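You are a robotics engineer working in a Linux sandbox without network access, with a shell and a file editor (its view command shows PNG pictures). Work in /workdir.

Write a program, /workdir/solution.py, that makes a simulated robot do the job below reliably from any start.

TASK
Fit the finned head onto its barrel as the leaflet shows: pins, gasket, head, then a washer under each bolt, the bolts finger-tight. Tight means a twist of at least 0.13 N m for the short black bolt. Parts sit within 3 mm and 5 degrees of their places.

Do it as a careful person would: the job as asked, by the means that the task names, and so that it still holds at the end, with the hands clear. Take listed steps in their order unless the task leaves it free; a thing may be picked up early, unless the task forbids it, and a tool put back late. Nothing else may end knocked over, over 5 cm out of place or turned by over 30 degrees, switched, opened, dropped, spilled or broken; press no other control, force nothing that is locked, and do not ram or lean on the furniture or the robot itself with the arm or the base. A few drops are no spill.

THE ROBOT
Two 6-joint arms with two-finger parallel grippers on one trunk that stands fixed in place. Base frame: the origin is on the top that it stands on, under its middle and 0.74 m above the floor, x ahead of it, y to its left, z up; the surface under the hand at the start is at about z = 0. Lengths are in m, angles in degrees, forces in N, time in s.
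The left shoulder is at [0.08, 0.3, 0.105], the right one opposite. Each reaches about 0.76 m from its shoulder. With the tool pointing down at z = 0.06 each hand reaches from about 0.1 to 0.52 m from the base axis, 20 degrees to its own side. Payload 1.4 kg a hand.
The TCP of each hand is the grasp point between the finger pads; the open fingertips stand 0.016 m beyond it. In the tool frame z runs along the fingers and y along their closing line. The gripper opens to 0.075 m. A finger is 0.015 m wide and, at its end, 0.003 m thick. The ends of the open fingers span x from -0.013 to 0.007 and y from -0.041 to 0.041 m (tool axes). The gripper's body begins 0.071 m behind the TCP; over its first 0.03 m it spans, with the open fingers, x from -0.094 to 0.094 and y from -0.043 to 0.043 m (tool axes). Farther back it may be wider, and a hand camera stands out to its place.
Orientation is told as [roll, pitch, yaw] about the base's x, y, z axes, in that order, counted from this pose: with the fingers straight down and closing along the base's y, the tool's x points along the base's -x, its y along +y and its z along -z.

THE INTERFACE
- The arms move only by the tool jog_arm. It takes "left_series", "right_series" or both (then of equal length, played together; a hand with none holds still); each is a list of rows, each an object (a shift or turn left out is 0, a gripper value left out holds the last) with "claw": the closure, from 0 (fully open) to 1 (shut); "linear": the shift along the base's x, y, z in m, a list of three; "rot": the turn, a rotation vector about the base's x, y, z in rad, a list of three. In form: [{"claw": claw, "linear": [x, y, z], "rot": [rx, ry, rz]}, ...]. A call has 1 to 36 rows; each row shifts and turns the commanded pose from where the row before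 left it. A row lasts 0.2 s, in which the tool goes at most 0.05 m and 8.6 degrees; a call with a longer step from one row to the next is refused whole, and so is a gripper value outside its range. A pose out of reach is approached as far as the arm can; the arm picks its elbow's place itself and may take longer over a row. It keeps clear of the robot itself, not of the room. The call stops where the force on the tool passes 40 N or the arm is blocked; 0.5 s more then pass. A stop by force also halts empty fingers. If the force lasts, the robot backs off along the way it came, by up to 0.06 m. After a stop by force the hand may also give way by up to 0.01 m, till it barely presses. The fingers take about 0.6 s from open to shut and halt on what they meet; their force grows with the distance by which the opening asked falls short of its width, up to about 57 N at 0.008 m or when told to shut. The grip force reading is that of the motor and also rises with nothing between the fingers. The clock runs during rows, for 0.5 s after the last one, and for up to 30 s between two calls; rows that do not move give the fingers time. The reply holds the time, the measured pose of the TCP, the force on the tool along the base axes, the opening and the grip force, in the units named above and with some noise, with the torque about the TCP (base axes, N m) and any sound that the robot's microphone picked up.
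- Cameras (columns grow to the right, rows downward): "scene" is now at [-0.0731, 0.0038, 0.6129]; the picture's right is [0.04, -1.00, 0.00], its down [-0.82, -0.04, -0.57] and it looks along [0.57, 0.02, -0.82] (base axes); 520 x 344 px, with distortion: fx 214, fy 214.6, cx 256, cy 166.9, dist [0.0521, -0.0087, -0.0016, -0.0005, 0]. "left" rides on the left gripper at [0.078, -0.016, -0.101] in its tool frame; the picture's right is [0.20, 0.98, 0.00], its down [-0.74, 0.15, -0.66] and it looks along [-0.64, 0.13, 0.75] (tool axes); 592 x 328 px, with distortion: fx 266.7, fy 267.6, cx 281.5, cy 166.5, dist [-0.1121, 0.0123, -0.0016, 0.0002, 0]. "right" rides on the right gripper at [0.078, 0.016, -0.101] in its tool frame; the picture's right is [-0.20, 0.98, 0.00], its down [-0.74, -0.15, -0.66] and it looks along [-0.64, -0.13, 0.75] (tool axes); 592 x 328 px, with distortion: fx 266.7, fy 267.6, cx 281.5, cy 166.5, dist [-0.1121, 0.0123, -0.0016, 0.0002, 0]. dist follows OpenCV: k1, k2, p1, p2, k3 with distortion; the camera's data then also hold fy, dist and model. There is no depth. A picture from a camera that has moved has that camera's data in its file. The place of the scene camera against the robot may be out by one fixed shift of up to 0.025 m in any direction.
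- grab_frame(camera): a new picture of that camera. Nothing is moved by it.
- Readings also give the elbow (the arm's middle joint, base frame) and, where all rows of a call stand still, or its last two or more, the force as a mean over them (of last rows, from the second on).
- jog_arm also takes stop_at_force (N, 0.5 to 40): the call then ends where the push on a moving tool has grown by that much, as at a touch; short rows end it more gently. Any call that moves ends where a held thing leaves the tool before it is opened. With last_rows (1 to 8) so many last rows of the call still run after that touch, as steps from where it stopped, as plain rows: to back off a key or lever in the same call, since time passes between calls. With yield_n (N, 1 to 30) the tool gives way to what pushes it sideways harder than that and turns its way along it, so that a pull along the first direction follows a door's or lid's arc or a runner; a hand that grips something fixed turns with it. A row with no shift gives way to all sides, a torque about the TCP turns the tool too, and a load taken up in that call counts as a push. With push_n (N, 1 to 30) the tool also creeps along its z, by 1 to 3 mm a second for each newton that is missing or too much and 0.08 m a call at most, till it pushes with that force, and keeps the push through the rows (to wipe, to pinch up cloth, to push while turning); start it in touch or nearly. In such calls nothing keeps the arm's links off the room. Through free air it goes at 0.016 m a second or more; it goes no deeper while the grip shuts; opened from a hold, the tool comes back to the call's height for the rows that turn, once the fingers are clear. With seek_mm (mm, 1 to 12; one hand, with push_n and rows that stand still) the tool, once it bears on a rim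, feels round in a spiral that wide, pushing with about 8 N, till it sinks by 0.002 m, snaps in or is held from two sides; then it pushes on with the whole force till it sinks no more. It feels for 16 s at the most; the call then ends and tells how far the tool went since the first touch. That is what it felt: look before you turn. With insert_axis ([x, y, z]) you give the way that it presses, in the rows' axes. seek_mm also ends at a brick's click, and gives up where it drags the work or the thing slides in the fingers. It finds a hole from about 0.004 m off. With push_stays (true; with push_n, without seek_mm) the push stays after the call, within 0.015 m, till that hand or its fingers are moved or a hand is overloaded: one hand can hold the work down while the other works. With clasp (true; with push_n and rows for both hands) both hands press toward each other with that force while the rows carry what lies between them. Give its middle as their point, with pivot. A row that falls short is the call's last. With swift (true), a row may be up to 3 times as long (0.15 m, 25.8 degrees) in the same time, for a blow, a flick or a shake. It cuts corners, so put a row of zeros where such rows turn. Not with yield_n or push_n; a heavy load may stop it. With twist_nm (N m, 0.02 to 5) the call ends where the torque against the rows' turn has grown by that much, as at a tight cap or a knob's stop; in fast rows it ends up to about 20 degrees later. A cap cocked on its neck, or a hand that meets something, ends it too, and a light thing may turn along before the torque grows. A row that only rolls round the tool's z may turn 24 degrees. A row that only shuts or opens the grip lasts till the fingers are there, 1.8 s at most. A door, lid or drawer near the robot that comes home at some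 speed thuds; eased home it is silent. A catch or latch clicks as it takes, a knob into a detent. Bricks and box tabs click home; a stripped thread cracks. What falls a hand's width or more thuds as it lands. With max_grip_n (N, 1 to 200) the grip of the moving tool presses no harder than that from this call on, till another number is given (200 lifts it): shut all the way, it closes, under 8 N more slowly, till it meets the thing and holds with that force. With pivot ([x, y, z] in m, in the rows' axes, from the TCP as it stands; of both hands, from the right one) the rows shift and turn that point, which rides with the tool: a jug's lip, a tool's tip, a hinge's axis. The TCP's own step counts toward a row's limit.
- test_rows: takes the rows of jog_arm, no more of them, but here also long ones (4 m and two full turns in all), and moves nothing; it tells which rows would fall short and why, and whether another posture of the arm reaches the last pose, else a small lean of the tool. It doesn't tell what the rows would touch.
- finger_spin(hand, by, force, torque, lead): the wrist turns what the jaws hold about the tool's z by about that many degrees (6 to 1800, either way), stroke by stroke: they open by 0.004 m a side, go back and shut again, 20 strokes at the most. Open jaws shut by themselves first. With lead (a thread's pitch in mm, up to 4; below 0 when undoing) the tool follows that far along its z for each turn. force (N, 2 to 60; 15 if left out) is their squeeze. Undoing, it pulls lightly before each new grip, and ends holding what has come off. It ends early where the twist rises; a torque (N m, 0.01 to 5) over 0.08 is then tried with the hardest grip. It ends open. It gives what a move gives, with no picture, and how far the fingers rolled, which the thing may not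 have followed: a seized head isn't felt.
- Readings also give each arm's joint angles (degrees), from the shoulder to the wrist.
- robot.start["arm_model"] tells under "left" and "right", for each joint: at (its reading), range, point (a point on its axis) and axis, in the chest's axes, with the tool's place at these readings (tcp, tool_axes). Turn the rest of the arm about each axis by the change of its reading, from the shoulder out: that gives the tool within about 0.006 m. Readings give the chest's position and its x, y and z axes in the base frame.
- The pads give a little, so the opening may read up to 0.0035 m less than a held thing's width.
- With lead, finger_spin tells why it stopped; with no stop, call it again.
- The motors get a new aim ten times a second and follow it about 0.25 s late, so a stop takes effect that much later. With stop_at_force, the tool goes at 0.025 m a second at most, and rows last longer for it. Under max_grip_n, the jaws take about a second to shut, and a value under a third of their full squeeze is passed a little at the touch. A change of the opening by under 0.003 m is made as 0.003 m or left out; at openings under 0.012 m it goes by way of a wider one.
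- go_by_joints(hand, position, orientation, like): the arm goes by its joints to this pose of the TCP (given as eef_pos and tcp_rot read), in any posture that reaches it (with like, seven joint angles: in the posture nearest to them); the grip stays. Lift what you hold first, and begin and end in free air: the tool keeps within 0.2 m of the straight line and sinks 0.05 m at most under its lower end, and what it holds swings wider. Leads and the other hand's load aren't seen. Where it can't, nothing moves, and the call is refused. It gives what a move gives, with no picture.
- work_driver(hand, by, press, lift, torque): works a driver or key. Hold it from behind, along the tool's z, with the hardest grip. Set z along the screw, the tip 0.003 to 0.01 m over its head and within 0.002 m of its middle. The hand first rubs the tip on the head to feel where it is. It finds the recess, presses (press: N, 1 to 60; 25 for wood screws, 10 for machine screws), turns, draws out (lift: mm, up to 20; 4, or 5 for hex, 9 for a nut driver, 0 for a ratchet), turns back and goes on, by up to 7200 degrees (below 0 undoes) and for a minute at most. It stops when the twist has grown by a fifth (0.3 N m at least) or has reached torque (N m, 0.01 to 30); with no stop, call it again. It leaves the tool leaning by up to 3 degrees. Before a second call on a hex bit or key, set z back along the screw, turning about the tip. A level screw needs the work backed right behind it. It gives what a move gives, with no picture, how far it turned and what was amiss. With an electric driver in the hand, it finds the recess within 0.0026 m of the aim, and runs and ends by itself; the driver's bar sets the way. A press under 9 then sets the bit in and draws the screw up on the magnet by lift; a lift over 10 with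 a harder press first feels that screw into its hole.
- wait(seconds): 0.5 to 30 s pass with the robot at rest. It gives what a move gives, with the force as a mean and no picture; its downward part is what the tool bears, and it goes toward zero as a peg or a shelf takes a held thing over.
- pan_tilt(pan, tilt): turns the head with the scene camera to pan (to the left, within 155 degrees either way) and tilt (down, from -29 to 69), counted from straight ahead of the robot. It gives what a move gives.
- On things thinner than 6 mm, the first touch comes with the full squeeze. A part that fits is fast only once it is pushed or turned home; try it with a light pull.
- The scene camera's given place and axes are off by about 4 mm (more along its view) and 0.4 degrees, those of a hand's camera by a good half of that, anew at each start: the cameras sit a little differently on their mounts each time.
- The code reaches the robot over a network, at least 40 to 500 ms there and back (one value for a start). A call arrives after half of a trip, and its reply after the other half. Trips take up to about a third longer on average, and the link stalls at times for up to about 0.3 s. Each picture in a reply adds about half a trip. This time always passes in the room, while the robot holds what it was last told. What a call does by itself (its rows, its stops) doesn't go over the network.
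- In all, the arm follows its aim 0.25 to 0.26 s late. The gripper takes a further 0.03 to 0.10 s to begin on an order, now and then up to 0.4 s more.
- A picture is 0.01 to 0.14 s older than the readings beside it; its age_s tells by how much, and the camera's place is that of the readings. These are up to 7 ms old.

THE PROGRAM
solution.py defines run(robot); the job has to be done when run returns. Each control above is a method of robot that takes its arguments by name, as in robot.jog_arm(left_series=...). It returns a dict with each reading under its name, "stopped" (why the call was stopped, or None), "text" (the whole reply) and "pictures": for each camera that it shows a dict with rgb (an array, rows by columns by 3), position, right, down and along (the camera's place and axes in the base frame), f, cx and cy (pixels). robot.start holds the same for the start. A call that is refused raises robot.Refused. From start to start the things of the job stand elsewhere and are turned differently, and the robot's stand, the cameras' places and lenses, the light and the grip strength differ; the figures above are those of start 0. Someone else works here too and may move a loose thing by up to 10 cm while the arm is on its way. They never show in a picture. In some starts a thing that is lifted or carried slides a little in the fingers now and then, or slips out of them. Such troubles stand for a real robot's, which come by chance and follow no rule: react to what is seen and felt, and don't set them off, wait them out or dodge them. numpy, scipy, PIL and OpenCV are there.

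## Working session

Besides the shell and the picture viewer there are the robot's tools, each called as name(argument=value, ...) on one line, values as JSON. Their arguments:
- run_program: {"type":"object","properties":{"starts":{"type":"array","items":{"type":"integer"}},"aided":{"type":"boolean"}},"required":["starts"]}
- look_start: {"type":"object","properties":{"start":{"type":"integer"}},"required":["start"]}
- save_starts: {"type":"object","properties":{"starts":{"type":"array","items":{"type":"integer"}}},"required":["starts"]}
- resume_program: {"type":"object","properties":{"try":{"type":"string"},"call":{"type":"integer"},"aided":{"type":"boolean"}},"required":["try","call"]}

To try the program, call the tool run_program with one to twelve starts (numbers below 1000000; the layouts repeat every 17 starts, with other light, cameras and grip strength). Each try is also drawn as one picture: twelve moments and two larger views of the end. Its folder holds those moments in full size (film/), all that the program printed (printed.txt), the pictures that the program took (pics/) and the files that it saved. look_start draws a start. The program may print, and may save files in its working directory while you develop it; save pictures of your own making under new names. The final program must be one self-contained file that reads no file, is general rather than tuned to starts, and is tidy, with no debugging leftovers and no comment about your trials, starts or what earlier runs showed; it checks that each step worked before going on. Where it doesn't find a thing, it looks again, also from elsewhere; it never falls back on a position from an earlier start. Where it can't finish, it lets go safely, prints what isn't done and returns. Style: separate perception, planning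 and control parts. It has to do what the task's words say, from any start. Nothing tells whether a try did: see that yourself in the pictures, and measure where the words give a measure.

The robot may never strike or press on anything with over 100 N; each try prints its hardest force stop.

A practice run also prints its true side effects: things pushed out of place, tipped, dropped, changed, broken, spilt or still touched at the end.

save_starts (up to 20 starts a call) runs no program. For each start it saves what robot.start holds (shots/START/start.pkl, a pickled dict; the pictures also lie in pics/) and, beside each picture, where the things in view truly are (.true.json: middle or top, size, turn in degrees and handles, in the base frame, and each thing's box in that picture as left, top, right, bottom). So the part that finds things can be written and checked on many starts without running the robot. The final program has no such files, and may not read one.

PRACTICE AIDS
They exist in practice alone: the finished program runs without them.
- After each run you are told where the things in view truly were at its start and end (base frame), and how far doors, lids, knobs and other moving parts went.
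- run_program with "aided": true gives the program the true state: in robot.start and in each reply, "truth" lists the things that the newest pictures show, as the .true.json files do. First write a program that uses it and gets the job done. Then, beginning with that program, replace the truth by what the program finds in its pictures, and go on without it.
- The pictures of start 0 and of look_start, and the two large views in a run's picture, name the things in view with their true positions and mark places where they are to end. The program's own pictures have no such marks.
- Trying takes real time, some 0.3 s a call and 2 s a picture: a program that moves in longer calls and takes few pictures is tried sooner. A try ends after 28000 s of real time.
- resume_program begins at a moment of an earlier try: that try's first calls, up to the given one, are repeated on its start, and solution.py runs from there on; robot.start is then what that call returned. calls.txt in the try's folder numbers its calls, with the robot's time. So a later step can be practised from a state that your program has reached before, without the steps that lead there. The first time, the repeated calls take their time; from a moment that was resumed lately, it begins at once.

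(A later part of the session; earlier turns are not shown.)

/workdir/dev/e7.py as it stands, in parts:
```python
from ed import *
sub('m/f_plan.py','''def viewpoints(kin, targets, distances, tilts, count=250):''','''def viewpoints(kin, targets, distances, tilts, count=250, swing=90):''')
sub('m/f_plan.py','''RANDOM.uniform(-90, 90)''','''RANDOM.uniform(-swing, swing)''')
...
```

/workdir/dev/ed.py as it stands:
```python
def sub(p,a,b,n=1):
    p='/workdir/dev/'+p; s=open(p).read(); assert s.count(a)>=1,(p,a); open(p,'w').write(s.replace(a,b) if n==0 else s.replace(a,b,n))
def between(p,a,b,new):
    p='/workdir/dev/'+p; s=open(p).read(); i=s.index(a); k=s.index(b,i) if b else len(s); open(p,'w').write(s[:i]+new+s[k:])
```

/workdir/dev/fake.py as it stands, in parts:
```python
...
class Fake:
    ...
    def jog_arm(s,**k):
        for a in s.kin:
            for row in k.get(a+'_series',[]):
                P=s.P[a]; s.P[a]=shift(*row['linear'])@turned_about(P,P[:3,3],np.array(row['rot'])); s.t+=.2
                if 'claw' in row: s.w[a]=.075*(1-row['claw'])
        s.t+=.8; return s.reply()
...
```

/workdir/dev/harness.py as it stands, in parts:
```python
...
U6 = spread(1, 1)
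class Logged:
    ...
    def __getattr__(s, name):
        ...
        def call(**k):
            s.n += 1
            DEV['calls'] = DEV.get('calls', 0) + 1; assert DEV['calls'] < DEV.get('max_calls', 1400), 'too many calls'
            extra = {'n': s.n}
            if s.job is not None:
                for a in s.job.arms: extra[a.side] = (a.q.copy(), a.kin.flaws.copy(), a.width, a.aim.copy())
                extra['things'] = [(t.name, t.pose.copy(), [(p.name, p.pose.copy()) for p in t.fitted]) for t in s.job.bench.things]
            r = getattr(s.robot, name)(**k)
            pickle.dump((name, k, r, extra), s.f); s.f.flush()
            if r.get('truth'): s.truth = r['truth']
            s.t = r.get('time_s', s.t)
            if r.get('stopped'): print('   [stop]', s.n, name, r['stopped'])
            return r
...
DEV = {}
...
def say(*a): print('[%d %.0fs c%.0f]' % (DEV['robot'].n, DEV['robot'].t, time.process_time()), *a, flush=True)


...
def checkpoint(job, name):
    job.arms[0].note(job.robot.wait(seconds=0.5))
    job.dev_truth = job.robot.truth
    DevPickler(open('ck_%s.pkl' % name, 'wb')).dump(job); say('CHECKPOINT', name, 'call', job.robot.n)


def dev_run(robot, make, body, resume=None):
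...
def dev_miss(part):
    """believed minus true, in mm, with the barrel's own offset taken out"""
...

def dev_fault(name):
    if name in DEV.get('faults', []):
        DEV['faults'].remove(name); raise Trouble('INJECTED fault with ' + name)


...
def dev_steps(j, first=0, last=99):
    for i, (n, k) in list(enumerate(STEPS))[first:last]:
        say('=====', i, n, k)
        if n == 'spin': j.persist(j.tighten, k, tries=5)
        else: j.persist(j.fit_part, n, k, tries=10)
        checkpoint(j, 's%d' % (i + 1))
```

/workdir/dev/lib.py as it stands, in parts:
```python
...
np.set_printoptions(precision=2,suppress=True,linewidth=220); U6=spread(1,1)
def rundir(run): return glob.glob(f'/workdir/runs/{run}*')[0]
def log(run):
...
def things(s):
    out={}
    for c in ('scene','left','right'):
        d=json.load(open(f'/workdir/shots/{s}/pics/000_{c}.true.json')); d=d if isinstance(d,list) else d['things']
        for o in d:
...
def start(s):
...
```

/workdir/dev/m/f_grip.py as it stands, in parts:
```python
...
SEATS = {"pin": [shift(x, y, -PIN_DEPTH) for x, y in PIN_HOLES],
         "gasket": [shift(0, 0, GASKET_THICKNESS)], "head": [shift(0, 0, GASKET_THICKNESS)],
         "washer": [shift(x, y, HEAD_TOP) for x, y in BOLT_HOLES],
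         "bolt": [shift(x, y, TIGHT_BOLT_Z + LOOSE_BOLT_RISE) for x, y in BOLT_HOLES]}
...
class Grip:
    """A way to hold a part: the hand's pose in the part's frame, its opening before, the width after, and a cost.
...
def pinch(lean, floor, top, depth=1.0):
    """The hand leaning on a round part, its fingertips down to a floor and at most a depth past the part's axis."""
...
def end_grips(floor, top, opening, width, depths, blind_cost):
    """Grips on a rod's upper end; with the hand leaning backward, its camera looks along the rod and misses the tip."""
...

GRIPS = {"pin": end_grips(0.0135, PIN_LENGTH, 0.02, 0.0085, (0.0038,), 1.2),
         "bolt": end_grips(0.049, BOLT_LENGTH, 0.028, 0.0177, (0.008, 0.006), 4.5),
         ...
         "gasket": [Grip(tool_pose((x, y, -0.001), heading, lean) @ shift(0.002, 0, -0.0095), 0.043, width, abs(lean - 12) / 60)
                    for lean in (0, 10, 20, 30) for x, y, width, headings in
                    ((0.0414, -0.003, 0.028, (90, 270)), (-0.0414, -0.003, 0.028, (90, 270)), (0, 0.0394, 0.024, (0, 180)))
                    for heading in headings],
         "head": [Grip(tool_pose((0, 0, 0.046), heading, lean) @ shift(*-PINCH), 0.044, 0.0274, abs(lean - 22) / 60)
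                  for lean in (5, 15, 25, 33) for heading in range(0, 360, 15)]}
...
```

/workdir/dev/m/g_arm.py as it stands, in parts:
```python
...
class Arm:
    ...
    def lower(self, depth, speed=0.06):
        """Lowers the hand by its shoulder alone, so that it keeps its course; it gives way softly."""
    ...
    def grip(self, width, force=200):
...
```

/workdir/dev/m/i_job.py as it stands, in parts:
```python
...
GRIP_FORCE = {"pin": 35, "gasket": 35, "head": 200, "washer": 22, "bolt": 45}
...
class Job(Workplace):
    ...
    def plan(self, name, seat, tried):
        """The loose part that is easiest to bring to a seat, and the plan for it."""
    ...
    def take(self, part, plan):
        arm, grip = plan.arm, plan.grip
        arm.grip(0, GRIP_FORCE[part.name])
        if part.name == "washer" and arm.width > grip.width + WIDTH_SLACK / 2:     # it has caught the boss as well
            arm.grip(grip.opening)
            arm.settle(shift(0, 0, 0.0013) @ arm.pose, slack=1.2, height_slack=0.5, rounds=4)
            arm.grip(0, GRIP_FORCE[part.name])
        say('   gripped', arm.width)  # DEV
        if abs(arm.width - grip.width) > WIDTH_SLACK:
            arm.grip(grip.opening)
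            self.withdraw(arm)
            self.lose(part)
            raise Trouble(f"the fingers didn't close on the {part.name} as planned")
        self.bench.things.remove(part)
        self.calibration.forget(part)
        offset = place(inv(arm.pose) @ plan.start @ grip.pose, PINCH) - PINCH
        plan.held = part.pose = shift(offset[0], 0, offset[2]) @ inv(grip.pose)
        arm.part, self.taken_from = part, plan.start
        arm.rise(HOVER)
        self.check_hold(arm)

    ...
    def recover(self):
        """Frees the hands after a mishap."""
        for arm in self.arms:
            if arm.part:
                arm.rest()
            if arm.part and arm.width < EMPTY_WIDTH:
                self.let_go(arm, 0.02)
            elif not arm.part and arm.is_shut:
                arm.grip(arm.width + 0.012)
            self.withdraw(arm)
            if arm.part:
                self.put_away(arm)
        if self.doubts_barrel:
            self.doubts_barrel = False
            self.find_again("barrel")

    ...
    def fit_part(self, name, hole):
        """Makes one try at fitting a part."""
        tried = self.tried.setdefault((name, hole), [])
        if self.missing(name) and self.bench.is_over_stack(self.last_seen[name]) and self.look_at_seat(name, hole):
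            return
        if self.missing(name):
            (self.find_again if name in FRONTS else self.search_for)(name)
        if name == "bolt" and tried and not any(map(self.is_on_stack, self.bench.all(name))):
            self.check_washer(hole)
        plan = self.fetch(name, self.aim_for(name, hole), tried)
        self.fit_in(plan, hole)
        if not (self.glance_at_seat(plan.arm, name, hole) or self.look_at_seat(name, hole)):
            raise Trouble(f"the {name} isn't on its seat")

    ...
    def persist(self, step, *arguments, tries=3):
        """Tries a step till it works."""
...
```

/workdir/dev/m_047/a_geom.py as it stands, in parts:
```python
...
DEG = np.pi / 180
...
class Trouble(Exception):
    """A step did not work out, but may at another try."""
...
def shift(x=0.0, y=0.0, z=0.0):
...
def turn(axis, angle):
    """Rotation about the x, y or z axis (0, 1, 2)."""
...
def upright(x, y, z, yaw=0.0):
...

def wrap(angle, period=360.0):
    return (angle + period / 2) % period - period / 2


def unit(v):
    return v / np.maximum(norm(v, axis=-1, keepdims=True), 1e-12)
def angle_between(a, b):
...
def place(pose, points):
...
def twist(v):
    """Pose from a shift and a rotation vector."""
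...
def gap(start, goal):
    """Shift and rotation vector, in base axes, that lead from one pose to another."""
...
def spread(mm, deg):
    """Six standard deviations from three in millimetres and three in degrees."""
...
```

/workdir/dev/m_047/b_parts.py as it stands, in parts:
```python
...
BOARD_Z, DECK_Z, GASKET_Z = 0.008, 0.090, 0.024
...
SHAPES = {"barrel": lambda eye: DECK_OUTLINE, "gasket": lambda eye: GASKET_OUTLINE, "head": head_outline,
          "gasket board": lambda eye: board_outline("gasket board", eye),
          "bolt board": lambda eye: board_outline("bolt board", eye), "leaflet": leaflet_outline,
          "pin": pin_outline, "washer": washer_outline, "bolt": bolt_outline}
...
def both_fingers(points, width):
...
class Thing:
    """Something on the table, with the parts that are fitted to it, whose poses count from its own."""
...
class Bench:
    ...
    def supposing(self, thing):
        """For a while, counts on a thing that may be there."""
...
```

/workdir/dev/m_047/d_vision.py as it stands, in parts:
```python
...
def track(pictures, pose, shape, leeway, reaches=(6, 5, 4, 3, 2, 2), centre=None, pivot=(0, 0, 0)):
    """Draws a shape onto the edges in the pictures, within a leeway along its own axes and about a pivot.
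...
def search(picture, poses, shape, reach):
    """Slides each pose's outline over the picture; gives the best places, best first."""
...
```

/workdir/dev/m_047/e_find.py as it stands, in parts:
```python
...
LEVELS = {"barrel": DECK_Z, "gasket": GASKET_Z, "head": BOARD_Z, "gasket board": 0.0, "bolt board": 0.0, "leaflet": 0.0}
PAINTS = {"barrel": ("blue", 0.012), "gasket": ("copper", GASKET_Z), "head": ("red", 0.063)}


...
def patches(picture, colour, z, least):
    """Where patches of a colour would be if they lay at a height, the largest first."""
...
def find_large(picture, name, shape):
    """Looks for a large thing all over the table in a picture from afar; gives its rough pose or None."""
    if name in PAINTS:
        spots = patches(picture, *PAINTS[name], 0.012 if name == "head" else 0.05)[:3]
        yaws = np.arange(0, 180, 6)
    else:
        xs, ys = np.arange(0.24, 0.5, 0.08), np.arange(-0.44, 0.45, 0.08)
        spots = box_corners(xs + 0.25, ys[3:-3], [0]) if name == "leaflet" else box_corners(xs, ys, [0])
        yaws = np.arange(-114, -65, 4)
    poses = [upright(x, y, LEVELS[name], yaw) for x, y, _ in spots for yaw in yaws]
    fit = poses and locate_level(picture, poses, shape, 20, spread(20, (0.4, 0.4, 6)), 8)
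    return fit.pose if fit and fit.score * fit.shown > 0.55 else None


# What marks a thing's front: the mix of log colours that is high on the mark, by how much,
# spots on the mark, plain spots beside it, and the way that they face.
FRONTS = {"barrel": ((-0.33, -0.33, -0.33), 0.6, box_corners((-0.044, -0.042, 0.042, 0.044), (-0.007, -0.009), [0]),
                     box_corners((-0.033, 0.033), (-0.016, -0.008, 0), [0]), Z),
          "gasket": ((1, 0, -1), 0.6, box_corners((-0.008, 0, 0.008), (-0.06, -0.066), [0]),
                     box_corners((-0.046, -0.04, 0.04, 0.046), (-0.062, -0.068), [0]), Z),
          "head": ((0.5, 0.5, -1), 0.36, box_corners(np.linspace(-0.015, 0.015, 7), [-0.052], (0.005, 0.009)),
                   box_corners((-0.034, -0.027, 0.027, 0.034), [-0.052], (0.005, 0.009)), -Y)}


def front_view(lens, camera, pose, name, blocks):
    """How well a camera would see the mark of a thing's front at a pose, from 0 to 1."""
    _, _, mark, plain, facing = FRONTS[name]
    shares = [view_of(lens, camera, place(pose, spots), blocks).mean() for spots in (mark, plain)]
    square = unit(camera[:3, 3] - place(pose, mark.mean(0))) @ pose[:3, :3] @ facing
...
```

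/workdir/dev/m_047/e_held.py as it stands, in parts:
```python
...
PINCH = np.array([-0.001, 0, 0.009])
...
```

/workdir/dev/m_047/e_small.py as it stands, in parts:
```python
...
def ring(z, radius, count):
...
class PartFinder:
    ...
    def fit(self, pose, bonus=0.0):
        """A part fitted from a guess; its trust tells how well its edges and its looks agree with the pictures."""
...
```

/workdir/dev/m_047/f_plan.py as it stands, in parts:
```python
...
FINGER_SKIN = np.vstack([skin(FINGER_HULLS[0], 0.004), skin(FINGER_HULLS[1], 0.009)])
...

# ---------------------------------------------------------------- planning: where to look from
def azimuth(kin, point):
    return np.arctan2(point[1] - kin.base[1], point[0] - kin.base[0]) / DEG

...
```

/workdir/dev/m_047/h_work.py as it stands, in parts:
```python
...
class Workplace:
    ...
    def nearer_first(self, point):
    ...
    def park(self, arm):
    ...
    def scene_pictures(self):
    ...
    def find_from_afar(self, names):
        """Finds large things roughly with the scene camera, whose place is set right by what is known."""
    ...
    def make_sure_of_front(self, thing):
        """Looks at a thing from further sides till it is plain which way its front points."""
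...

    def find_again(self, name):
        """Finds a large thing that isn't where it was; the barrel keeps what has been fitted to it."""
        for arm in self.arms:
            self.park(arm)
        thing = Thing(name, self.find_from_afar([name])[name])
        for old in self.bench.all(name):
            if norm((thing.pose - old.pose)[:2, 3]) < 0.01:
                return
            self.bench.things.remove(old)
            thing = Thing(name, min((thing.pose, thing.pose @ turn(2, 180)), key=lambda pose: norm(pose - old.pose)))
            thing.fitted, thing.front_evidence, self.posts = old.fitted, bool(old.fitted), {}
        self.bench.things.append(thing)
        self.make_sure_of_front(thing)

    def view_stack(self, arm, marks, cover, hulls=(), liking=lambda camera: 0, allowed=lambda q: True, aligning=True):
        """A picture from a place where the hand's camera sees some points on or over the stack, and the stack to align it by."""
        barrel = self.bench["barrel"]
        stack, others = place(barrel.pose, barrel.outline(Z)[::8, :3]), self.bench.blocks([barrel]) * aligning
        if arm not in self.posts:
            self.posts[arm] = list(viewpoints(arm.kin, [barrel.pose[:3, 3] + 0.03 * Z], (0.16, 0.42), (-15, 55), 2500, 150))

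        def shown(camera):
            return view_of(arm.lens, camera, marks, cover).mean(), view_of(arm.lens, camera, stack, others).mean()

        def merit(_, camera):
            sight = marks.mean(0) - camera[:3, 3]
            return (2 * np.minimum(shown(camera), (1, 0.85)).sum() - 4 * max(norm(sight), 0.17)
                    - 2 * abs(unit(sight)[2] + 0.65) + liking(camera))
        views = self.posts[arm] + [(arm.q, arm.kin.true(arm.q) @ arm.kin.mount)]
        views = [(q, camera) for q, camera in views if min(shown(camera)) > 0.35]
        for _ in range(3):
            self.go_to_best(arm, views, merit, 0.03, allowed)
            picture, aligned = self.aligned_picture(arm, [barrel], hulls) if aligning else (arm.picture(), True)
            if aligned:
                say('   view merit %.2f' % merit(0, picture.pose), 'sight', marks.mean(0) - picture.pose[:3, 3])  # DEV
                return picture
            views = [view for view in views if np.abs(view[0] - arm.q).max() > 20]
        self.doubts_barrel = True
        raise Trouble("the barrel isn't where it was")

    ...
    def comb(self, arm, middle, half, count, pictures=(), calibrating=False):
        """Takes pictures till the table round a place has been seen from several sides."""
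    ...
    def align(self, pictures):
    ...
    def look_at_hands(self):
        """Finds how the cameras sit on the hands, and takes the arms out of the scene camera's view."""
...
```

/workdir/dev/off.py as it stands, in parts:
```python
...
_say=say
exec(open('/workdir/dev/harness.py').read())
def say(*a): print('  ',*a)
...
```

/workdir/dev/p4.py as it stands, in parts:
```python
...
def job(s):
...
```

```bash
cd /workdir/dev; cat > t1.py <<'E'
from ed import *
e='m/e_find.py'
sub(e,'''PAINTS = {"barrel": ("blue", 0.012), "gasket": ("copper", GASKET_Z), "head": ("red", 0.063)}
''','''# The colours that give things away, how high they are at first, and how wide a patch of them is at least.
PAINTS = {"barrel": ("blue", 0.012, 0.05), "gasket": ("copper", GASKET_Z, 0.05), "head": ("red", 0.063, 0.012)}
''')
sub(e,'''patches(picture, *PAINTS[name], 0.012 if name == "head" else 0.05)[:3]''','''patches(picture, *PAINTS[name])[:3]''')
sub(e,'''    return fit.pose if fit and fit.score * fit.shown > 0.55 else None
''','''    return fit.pose if fit and fit.score * fit.shown > 0.55 else None


def find_aslant(pictures, name):
    """Looks for a plate that may lie aslant, on the table or on the stack; gives its pose or None."""
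    (colour, height, least), shape, fits = PAINTS[name], SHAPES[name], []
    tilts = [twist(np.r_[0, 0, 0, v]) for v in (0 * Z, *ring(0, 11 * DEG, 6))]
    top = height - LEVELS[name]
    for picture, level in itertools.product(pictures, (0.012, DECK_Z + 0.01)):
        for spot in patches(picture, colour, level + top, 0.7 * least)[:2]:
            poses = [shift(*spot) @ tilt @ upright(0, 0, -top, yaw) for tilt in tilts for yaw in range(0, 180, 6)]
            fits += [track([picture], pose, shape, spread(10, 4)) for pose in search(picture, poses, shape, 32)[:3]]
    fits = [track(pictures, fit.pose, shape, spread(6, 3)) for fit in sorted(fits, key=lambda fit: -fit.support)[:8]]
    best = max(fits, key=lambda fit: fit.support, default=None)
    best and say('   aslant %.2f %.2f tilt %.1f' % (best.support, best.shown, angle_between(best.pose[:3, 2], Z)), best.pose[:3, 3] * 1e3, dev_miss(Thing(name, best.pose)))  # DEV
    return best.pose if best and best.support > 0.5 else None
''')
h='m/h_work.py'
between(h,"    def find_again(self, name):","    def view_stack(",'''    def find_barrel_again(self):
        """Finds the barrel if it isn't where it was; it keeps what has been fitted to it."""
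        for arm in self.arms:
            self.park(arm)
        old, pose = self.bench["barrel"], self.find_from_afar(["barrel"])["barrel"]
        if norm((pose - old.pose)[:2, 3]) > 0.01:
            barrel = Thing("barrel", min((pose, pose @ turn(2, 180)), key=lambda p: norm(p - old.pose)))
            barrel.fitted, barrel.front_evidence, self.posts = old.fitted, bool(old.fitted), {}
            self.bench.things[self.bench.things.index(old)] = barrel
            self.make_sure_of_front(barrel)

    def search_for_plate(self, name):
        """Looks for the gasket or the head: round where it was last, then wherever the scene camera sees its colour."""
        def spots():
            yield self.last_seen[name]
            for arm in self.arms:
                self.park(arm)
            yield from [spot for picture in self.scene_pictures() for spot in patches(picture, *PAINTS[name])[:1]]
        for spot in spots():
            arm = self.nearer_first(spot)[0]
            self.park(arm.partner)
            with self.bench.supposing(Thing(name, self.bench["barrel"].pose @ SEATS[name][0])):
                pictures = self.comb(arm, shift(*spot[:2]), (0.04, 0.04), 3)
            self.align(pictures)
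            pose = find_aslant(pictures, name)
            if pose is not None:
                self.bench.things.append(Thing(name, pose))
                return self.make_sure_of_front(self.bench[name])
        raise Trouble(f"the {name} isn't found")

''')
j='m/i_job.py'
sub(j,'self.find_again("barrel")','self.find_barrel_again()')
sub(j,'(self.find_again if name in FRONTS else self.search_for)(name)','(self.search_for_plate if name in FRONTS else self.search_for)(name)')
sub(j,'''        arm, grip = plan.arm, plan.grip
        arm.grip(0, GRIP_FORCE[part.name])
''','''        arm, grip = plan.arm, plan.grip
        if grip in FLAT_GRIPS:
            arm.lower(0.003)
            say('   touched down', gap(plan.start @ grip.pose, arm.pose) / U6, 'F', arm.force)  # DEV
        arm.grip(0, GRIP_FORCE[part.name])
''')
f='m/f_grip.py'
sub(f,'''GRIPS = {"pin": end_grips(''','''# Where the fingers take the gasket, one in its bore and one outside: the place, the width there and the hand's heading.
GASKET_HOLDS = [(x, y, width, heading + half_turn) for half_turn in (0, 180)
                for x, y, width, heading in ((0.0414, -0.003, 0.028, 90), (-0.0414, -0.003, 0.028, 90), (0, 0.0394, 0.024, 0))]
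# For a gasket that lies flat on something, which the fingertips touch before they close.
FLAT_GRIPS = [Grip(upright(x, y, 0, heading) @ pinch(lean, -0.0008, 0.001), 0.043, width, 2 + abs(lean) / 20)
              for lean in (-6, 4, 14, 24) for x, y, width, heading in GASKET_HOLDS]
GRIPS = {"pin": end_grips(''')
between(f,'''                    for lean in (0, 10, 20, 30) for x, y, width, headings in''','''         "head": [Grip(''','''                    for lean in (0, 10, 20, 30) for x, y, width, heading in GASKET_HOLDS] + FLAT_GRIPS,
''')
sub('m/a_geom.py','''def wrap(angle, period=360.0):
    return (angle + period / 2) % period - period / 2


''','')
sub('m/f_plan.py',"where to look from\ndef azimuth","where to look from\n\ndef azimuth")
sub('m/b_parts.py',"[rail]\n\n\n\nclass","[rail]\n\n\nclass")
sub('lib.py',"def rundir(","def wrap(angle, period=360.0): return (angle + period / 2) % period - period / 2\ndef rundir(")
sub('harness.py',"""            r = getattr(s.robot, name)(**k)
""","""            cut = name == 'jog_arm' and dev_drop(s.job, k)
            r = getattr(s.robot, name)(**k)
            if cut:
                pickle.dump((name, k, r, extra), s.f); s.n += 1; extra = dict(extra, n=s.n)
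                k = {cut: [{'claw': 1.0}] * 4}; r = dict(s.robot.jog_arm(**k), stopped='INJECTED: the held thing left the tool')
""")
sub('harness.py',"def dev_fault(name):",'''def dev_drop(job, k):
    """opens the hand on the way, to practise the recovery"""
    key = next(x for x in k if x.endswith('_series')); arm = job and job.arms[key[0] == 'r']
    if not arm or not arm.part or arm.part.name not in DEV.get('drops', []): return
    way = np.cumsum([norm(r.get('linear', [0, 0])[:2]) for r in k[key]])
    if way[-1] < 0.07 or DEV['rng'].random() > DEV.get('p', 1): return
    DEV['drops'].remove(arm.part.name)
    i = int(np.searchsorted(way, way[-1] * DEV['rng'].uniform(0.15, 0.98)))
    k[key] = [dict(r) for r in k[key][:i + 3]]; k[key][i]['claw'] = max(0.0, 1 - (arm.width + 0.02) / 0.075)
    say('INJECT drop', arm.part.name, 'share %.2f' % (way[i] / way[-1]))
    return key


def dev_fault(name):''')
E
python3 t1.py; cat > x16.py <<'E'


def body(j):
    DEV['max_calls'] = 520; DEV['allow'] = 6
    DEV['rng'] = np.random.default_rng(int(j.robot.start['left_eef_pos'][2] * 1e4 + j.robot.start['right_eef_pos'][2] * 1e8))
    DEV['drops'] = ['gasket', 'head']
    try:
        j.look_at_hands(); j.persist(j.survey); checkpoint(j, 's0'); dev_steps(j, 0, 4)
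    except (Trouble, Failure) as e: say('GAVE UP', e)
    j.persist(j.clear_hands)


def run(robot): dev_run(robot, Job, body)
E
./build.sh x16.py; cat > t2.py <<'E'
from lib import *
for g in FLAT_GRIPS[::6]:
    P=place(g.pose,np.vstack(both_fingers(FINGER_SKIN,g.opening))); print(P[:,2].min()*1e3, place(g.pose,PINCH)*1e3)
E
python3 t2.py; cat p4.py; cat off.py
```

```text
-1.035939789515005 [41.4  -1.4   4.64]
-1.3336602620019762 [41.4   0.81  5.67]
-1.4061088109378321 [41.4   0.84  6.72]
-1.4601410503592027 [41.4   0.21  7.53]
# dry run of the whole job's planning on believed layouts
exec(open('off.py').read())
from multiprocessing import Pool
def say(*a): pass
RUNS={0:'045_start51',1:'045_start52',2:'041_start36',3:'045_start37',4:'045_start55',5:'041_start39',6:'045_start57',7:'045_start58',8:'041_start42',9:'045_start60',10:'045_start61',11:'045_start45',12:'041_start46',13:'041_start47',14:'045_start48',15:'045_start49',16:'045_start50'}
def mk(s):
    old=load(RUNS[s],'s0'); R=type('R',(),{'start':pickle.load(open(f'/workdir/shots/{s}/start.pkl','rb'))}); j=Job(R); j.bench.things=old.bench.things; j.moves=[]
    for a,o in zip(j.arms,old.arms):
        a.kin.set_flaws(o.kin.flaws); a.lens=a.picture(R.start['pictures'][a.side]); a.reading=PARKED.copy(); a.width=.03
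        def travel(way,a=a,**k): a.reading=way[-1].copy(); j.moves.append(len(way))
        a.travel=travel
    if s==4: j.bench.things.append(Thing('pin',lying('pin',j.bench['gasket board'].blocks(),np.array([[.385,.194,0]]),np.array([14.]))[0]))
    def ap(a,*x):
        p=copy.copy(a.lens); p.pose=a.kin.true(a.q)@a.kin.mount; return p,True
    j.aligned_picture=ap
    return j
def dry(j,n,k,watch=True):
    o=''
    for _ in range(4):
        part,plan=j.plan(n,SEATS[n][k],[]); arm=plan.arm; g=plan.grip
        o+='%s%.1f%s'%(arm.side[0],plan.cost,'' if plan.rest is None else ('L' if g.width>.05 else 'e' if g in GRIPS[n] else 's')+'>')
        arm.width=max(g.opening,.045); j.go(arm,arm.kin.solve(shift(0,0,HOVER)@plan.start@g.pose,.5)); j.bench.things.remove(part); arm.part=part; part.pose=plan.held; arm.width=g.width
        if plan.rest is None:
            e=FITTING[n][0]; j.watching_from=None
            if n!='washer' and watch:
                j.post_watcher(arm,shift(0,0,e+.004)@plan.goal@g.pose); o+='' if j.watching_from is not None else '(blind)'
            j.go(arm,arm.kin.solve(shift(0,0,e+.022)@plan.goal@g.pose,0)); arm.part=None; j.bench['barrel'].fitted.append(Thing(n,SEATS[n][k]))
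            q=arm.kin.solve(shift(0,0,FITTING[n][1]+.04)@plan.goal@g.pose,0); arm.reading=arm.reading if q is None else q
            return o
        j.go(arm,arm.kin.solve(shift(0,0,HOVER)@plan.goal@g.pose,0)); arm.part=None; part.pose=plan.rest; j.bench.things.append(part)
    return o+'LOOP'
def job(s):
    j=mk(s); out=[]; t=time.process_time(); worst=0
    for n,k in STEPS:
        t1=time.process_time()
        try:
            if n=='spin':
                b=j.bench['barrel']; bolt=j.fitted('bolt',k); tight=shift(0,0,-LOOSE_BOLT_RISE)@SEATS['bolt'][k]; top=place(b.pose@tight,BOLT_LENGTH*Z)
                arm,lean,first,last=j.plan_strokes(bolt,top); j.park(arm.partner); j.go(arm,arm.kin.solve(spin_pose(top+.0365*Z,first,lean),0)); bolt.pose=tight; o='%s%d'%(arm.side[0],lean)
            else: o=dry(j,n,k)
        except (Trouble,Failure,IndexError) as e:
            o='!!'+str(e)
            for a in j.arms: a.part=None; a.reading=PARKED.copy()
            if n!='spin': j.bench['barrel'].fitted.append(Thing(n,SEATS[n][k]))
        worst=max(worst,time.process_time()-t1); out.append(('| '+n[0].upper()+' ')*(k==0)+o)
    return s,' '.join(out),'%.0fs/%.0fs'%(time.process_time()-t,worst)
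if __name__=='__main__':
  for r in Pool(int(__import__('os').environ.get('P',2))).imap(job,[int(a) for a in sys.argv[1:]] or range(17)): print(*r,flush=True)
# offline access to checkpoints
exec(open('/workdir/dev/lib.py').read())
_say=say
exec(open('/workdir/dev/harness.py').read())
def say(*a): print('  ',*a)
def dev_miss(p): return ''
def load(run,ck):
    j=DevUnpickler(open(rundir(run)+'/ck_%s.pkl'%ck,'rb')).load()
    j.arms[0].partner,j.arms[1].partner=j.arms[::-1]
    return j
def state(j,run,n):
    x=[l[3] for l in log(run)[1:] if l[3]['n']==n][0]
    for a in j.arms: a.reading=x[a.side][0].copy(); a.play=np.zeros(6); a.width=x[a.side][2]
    return x
```

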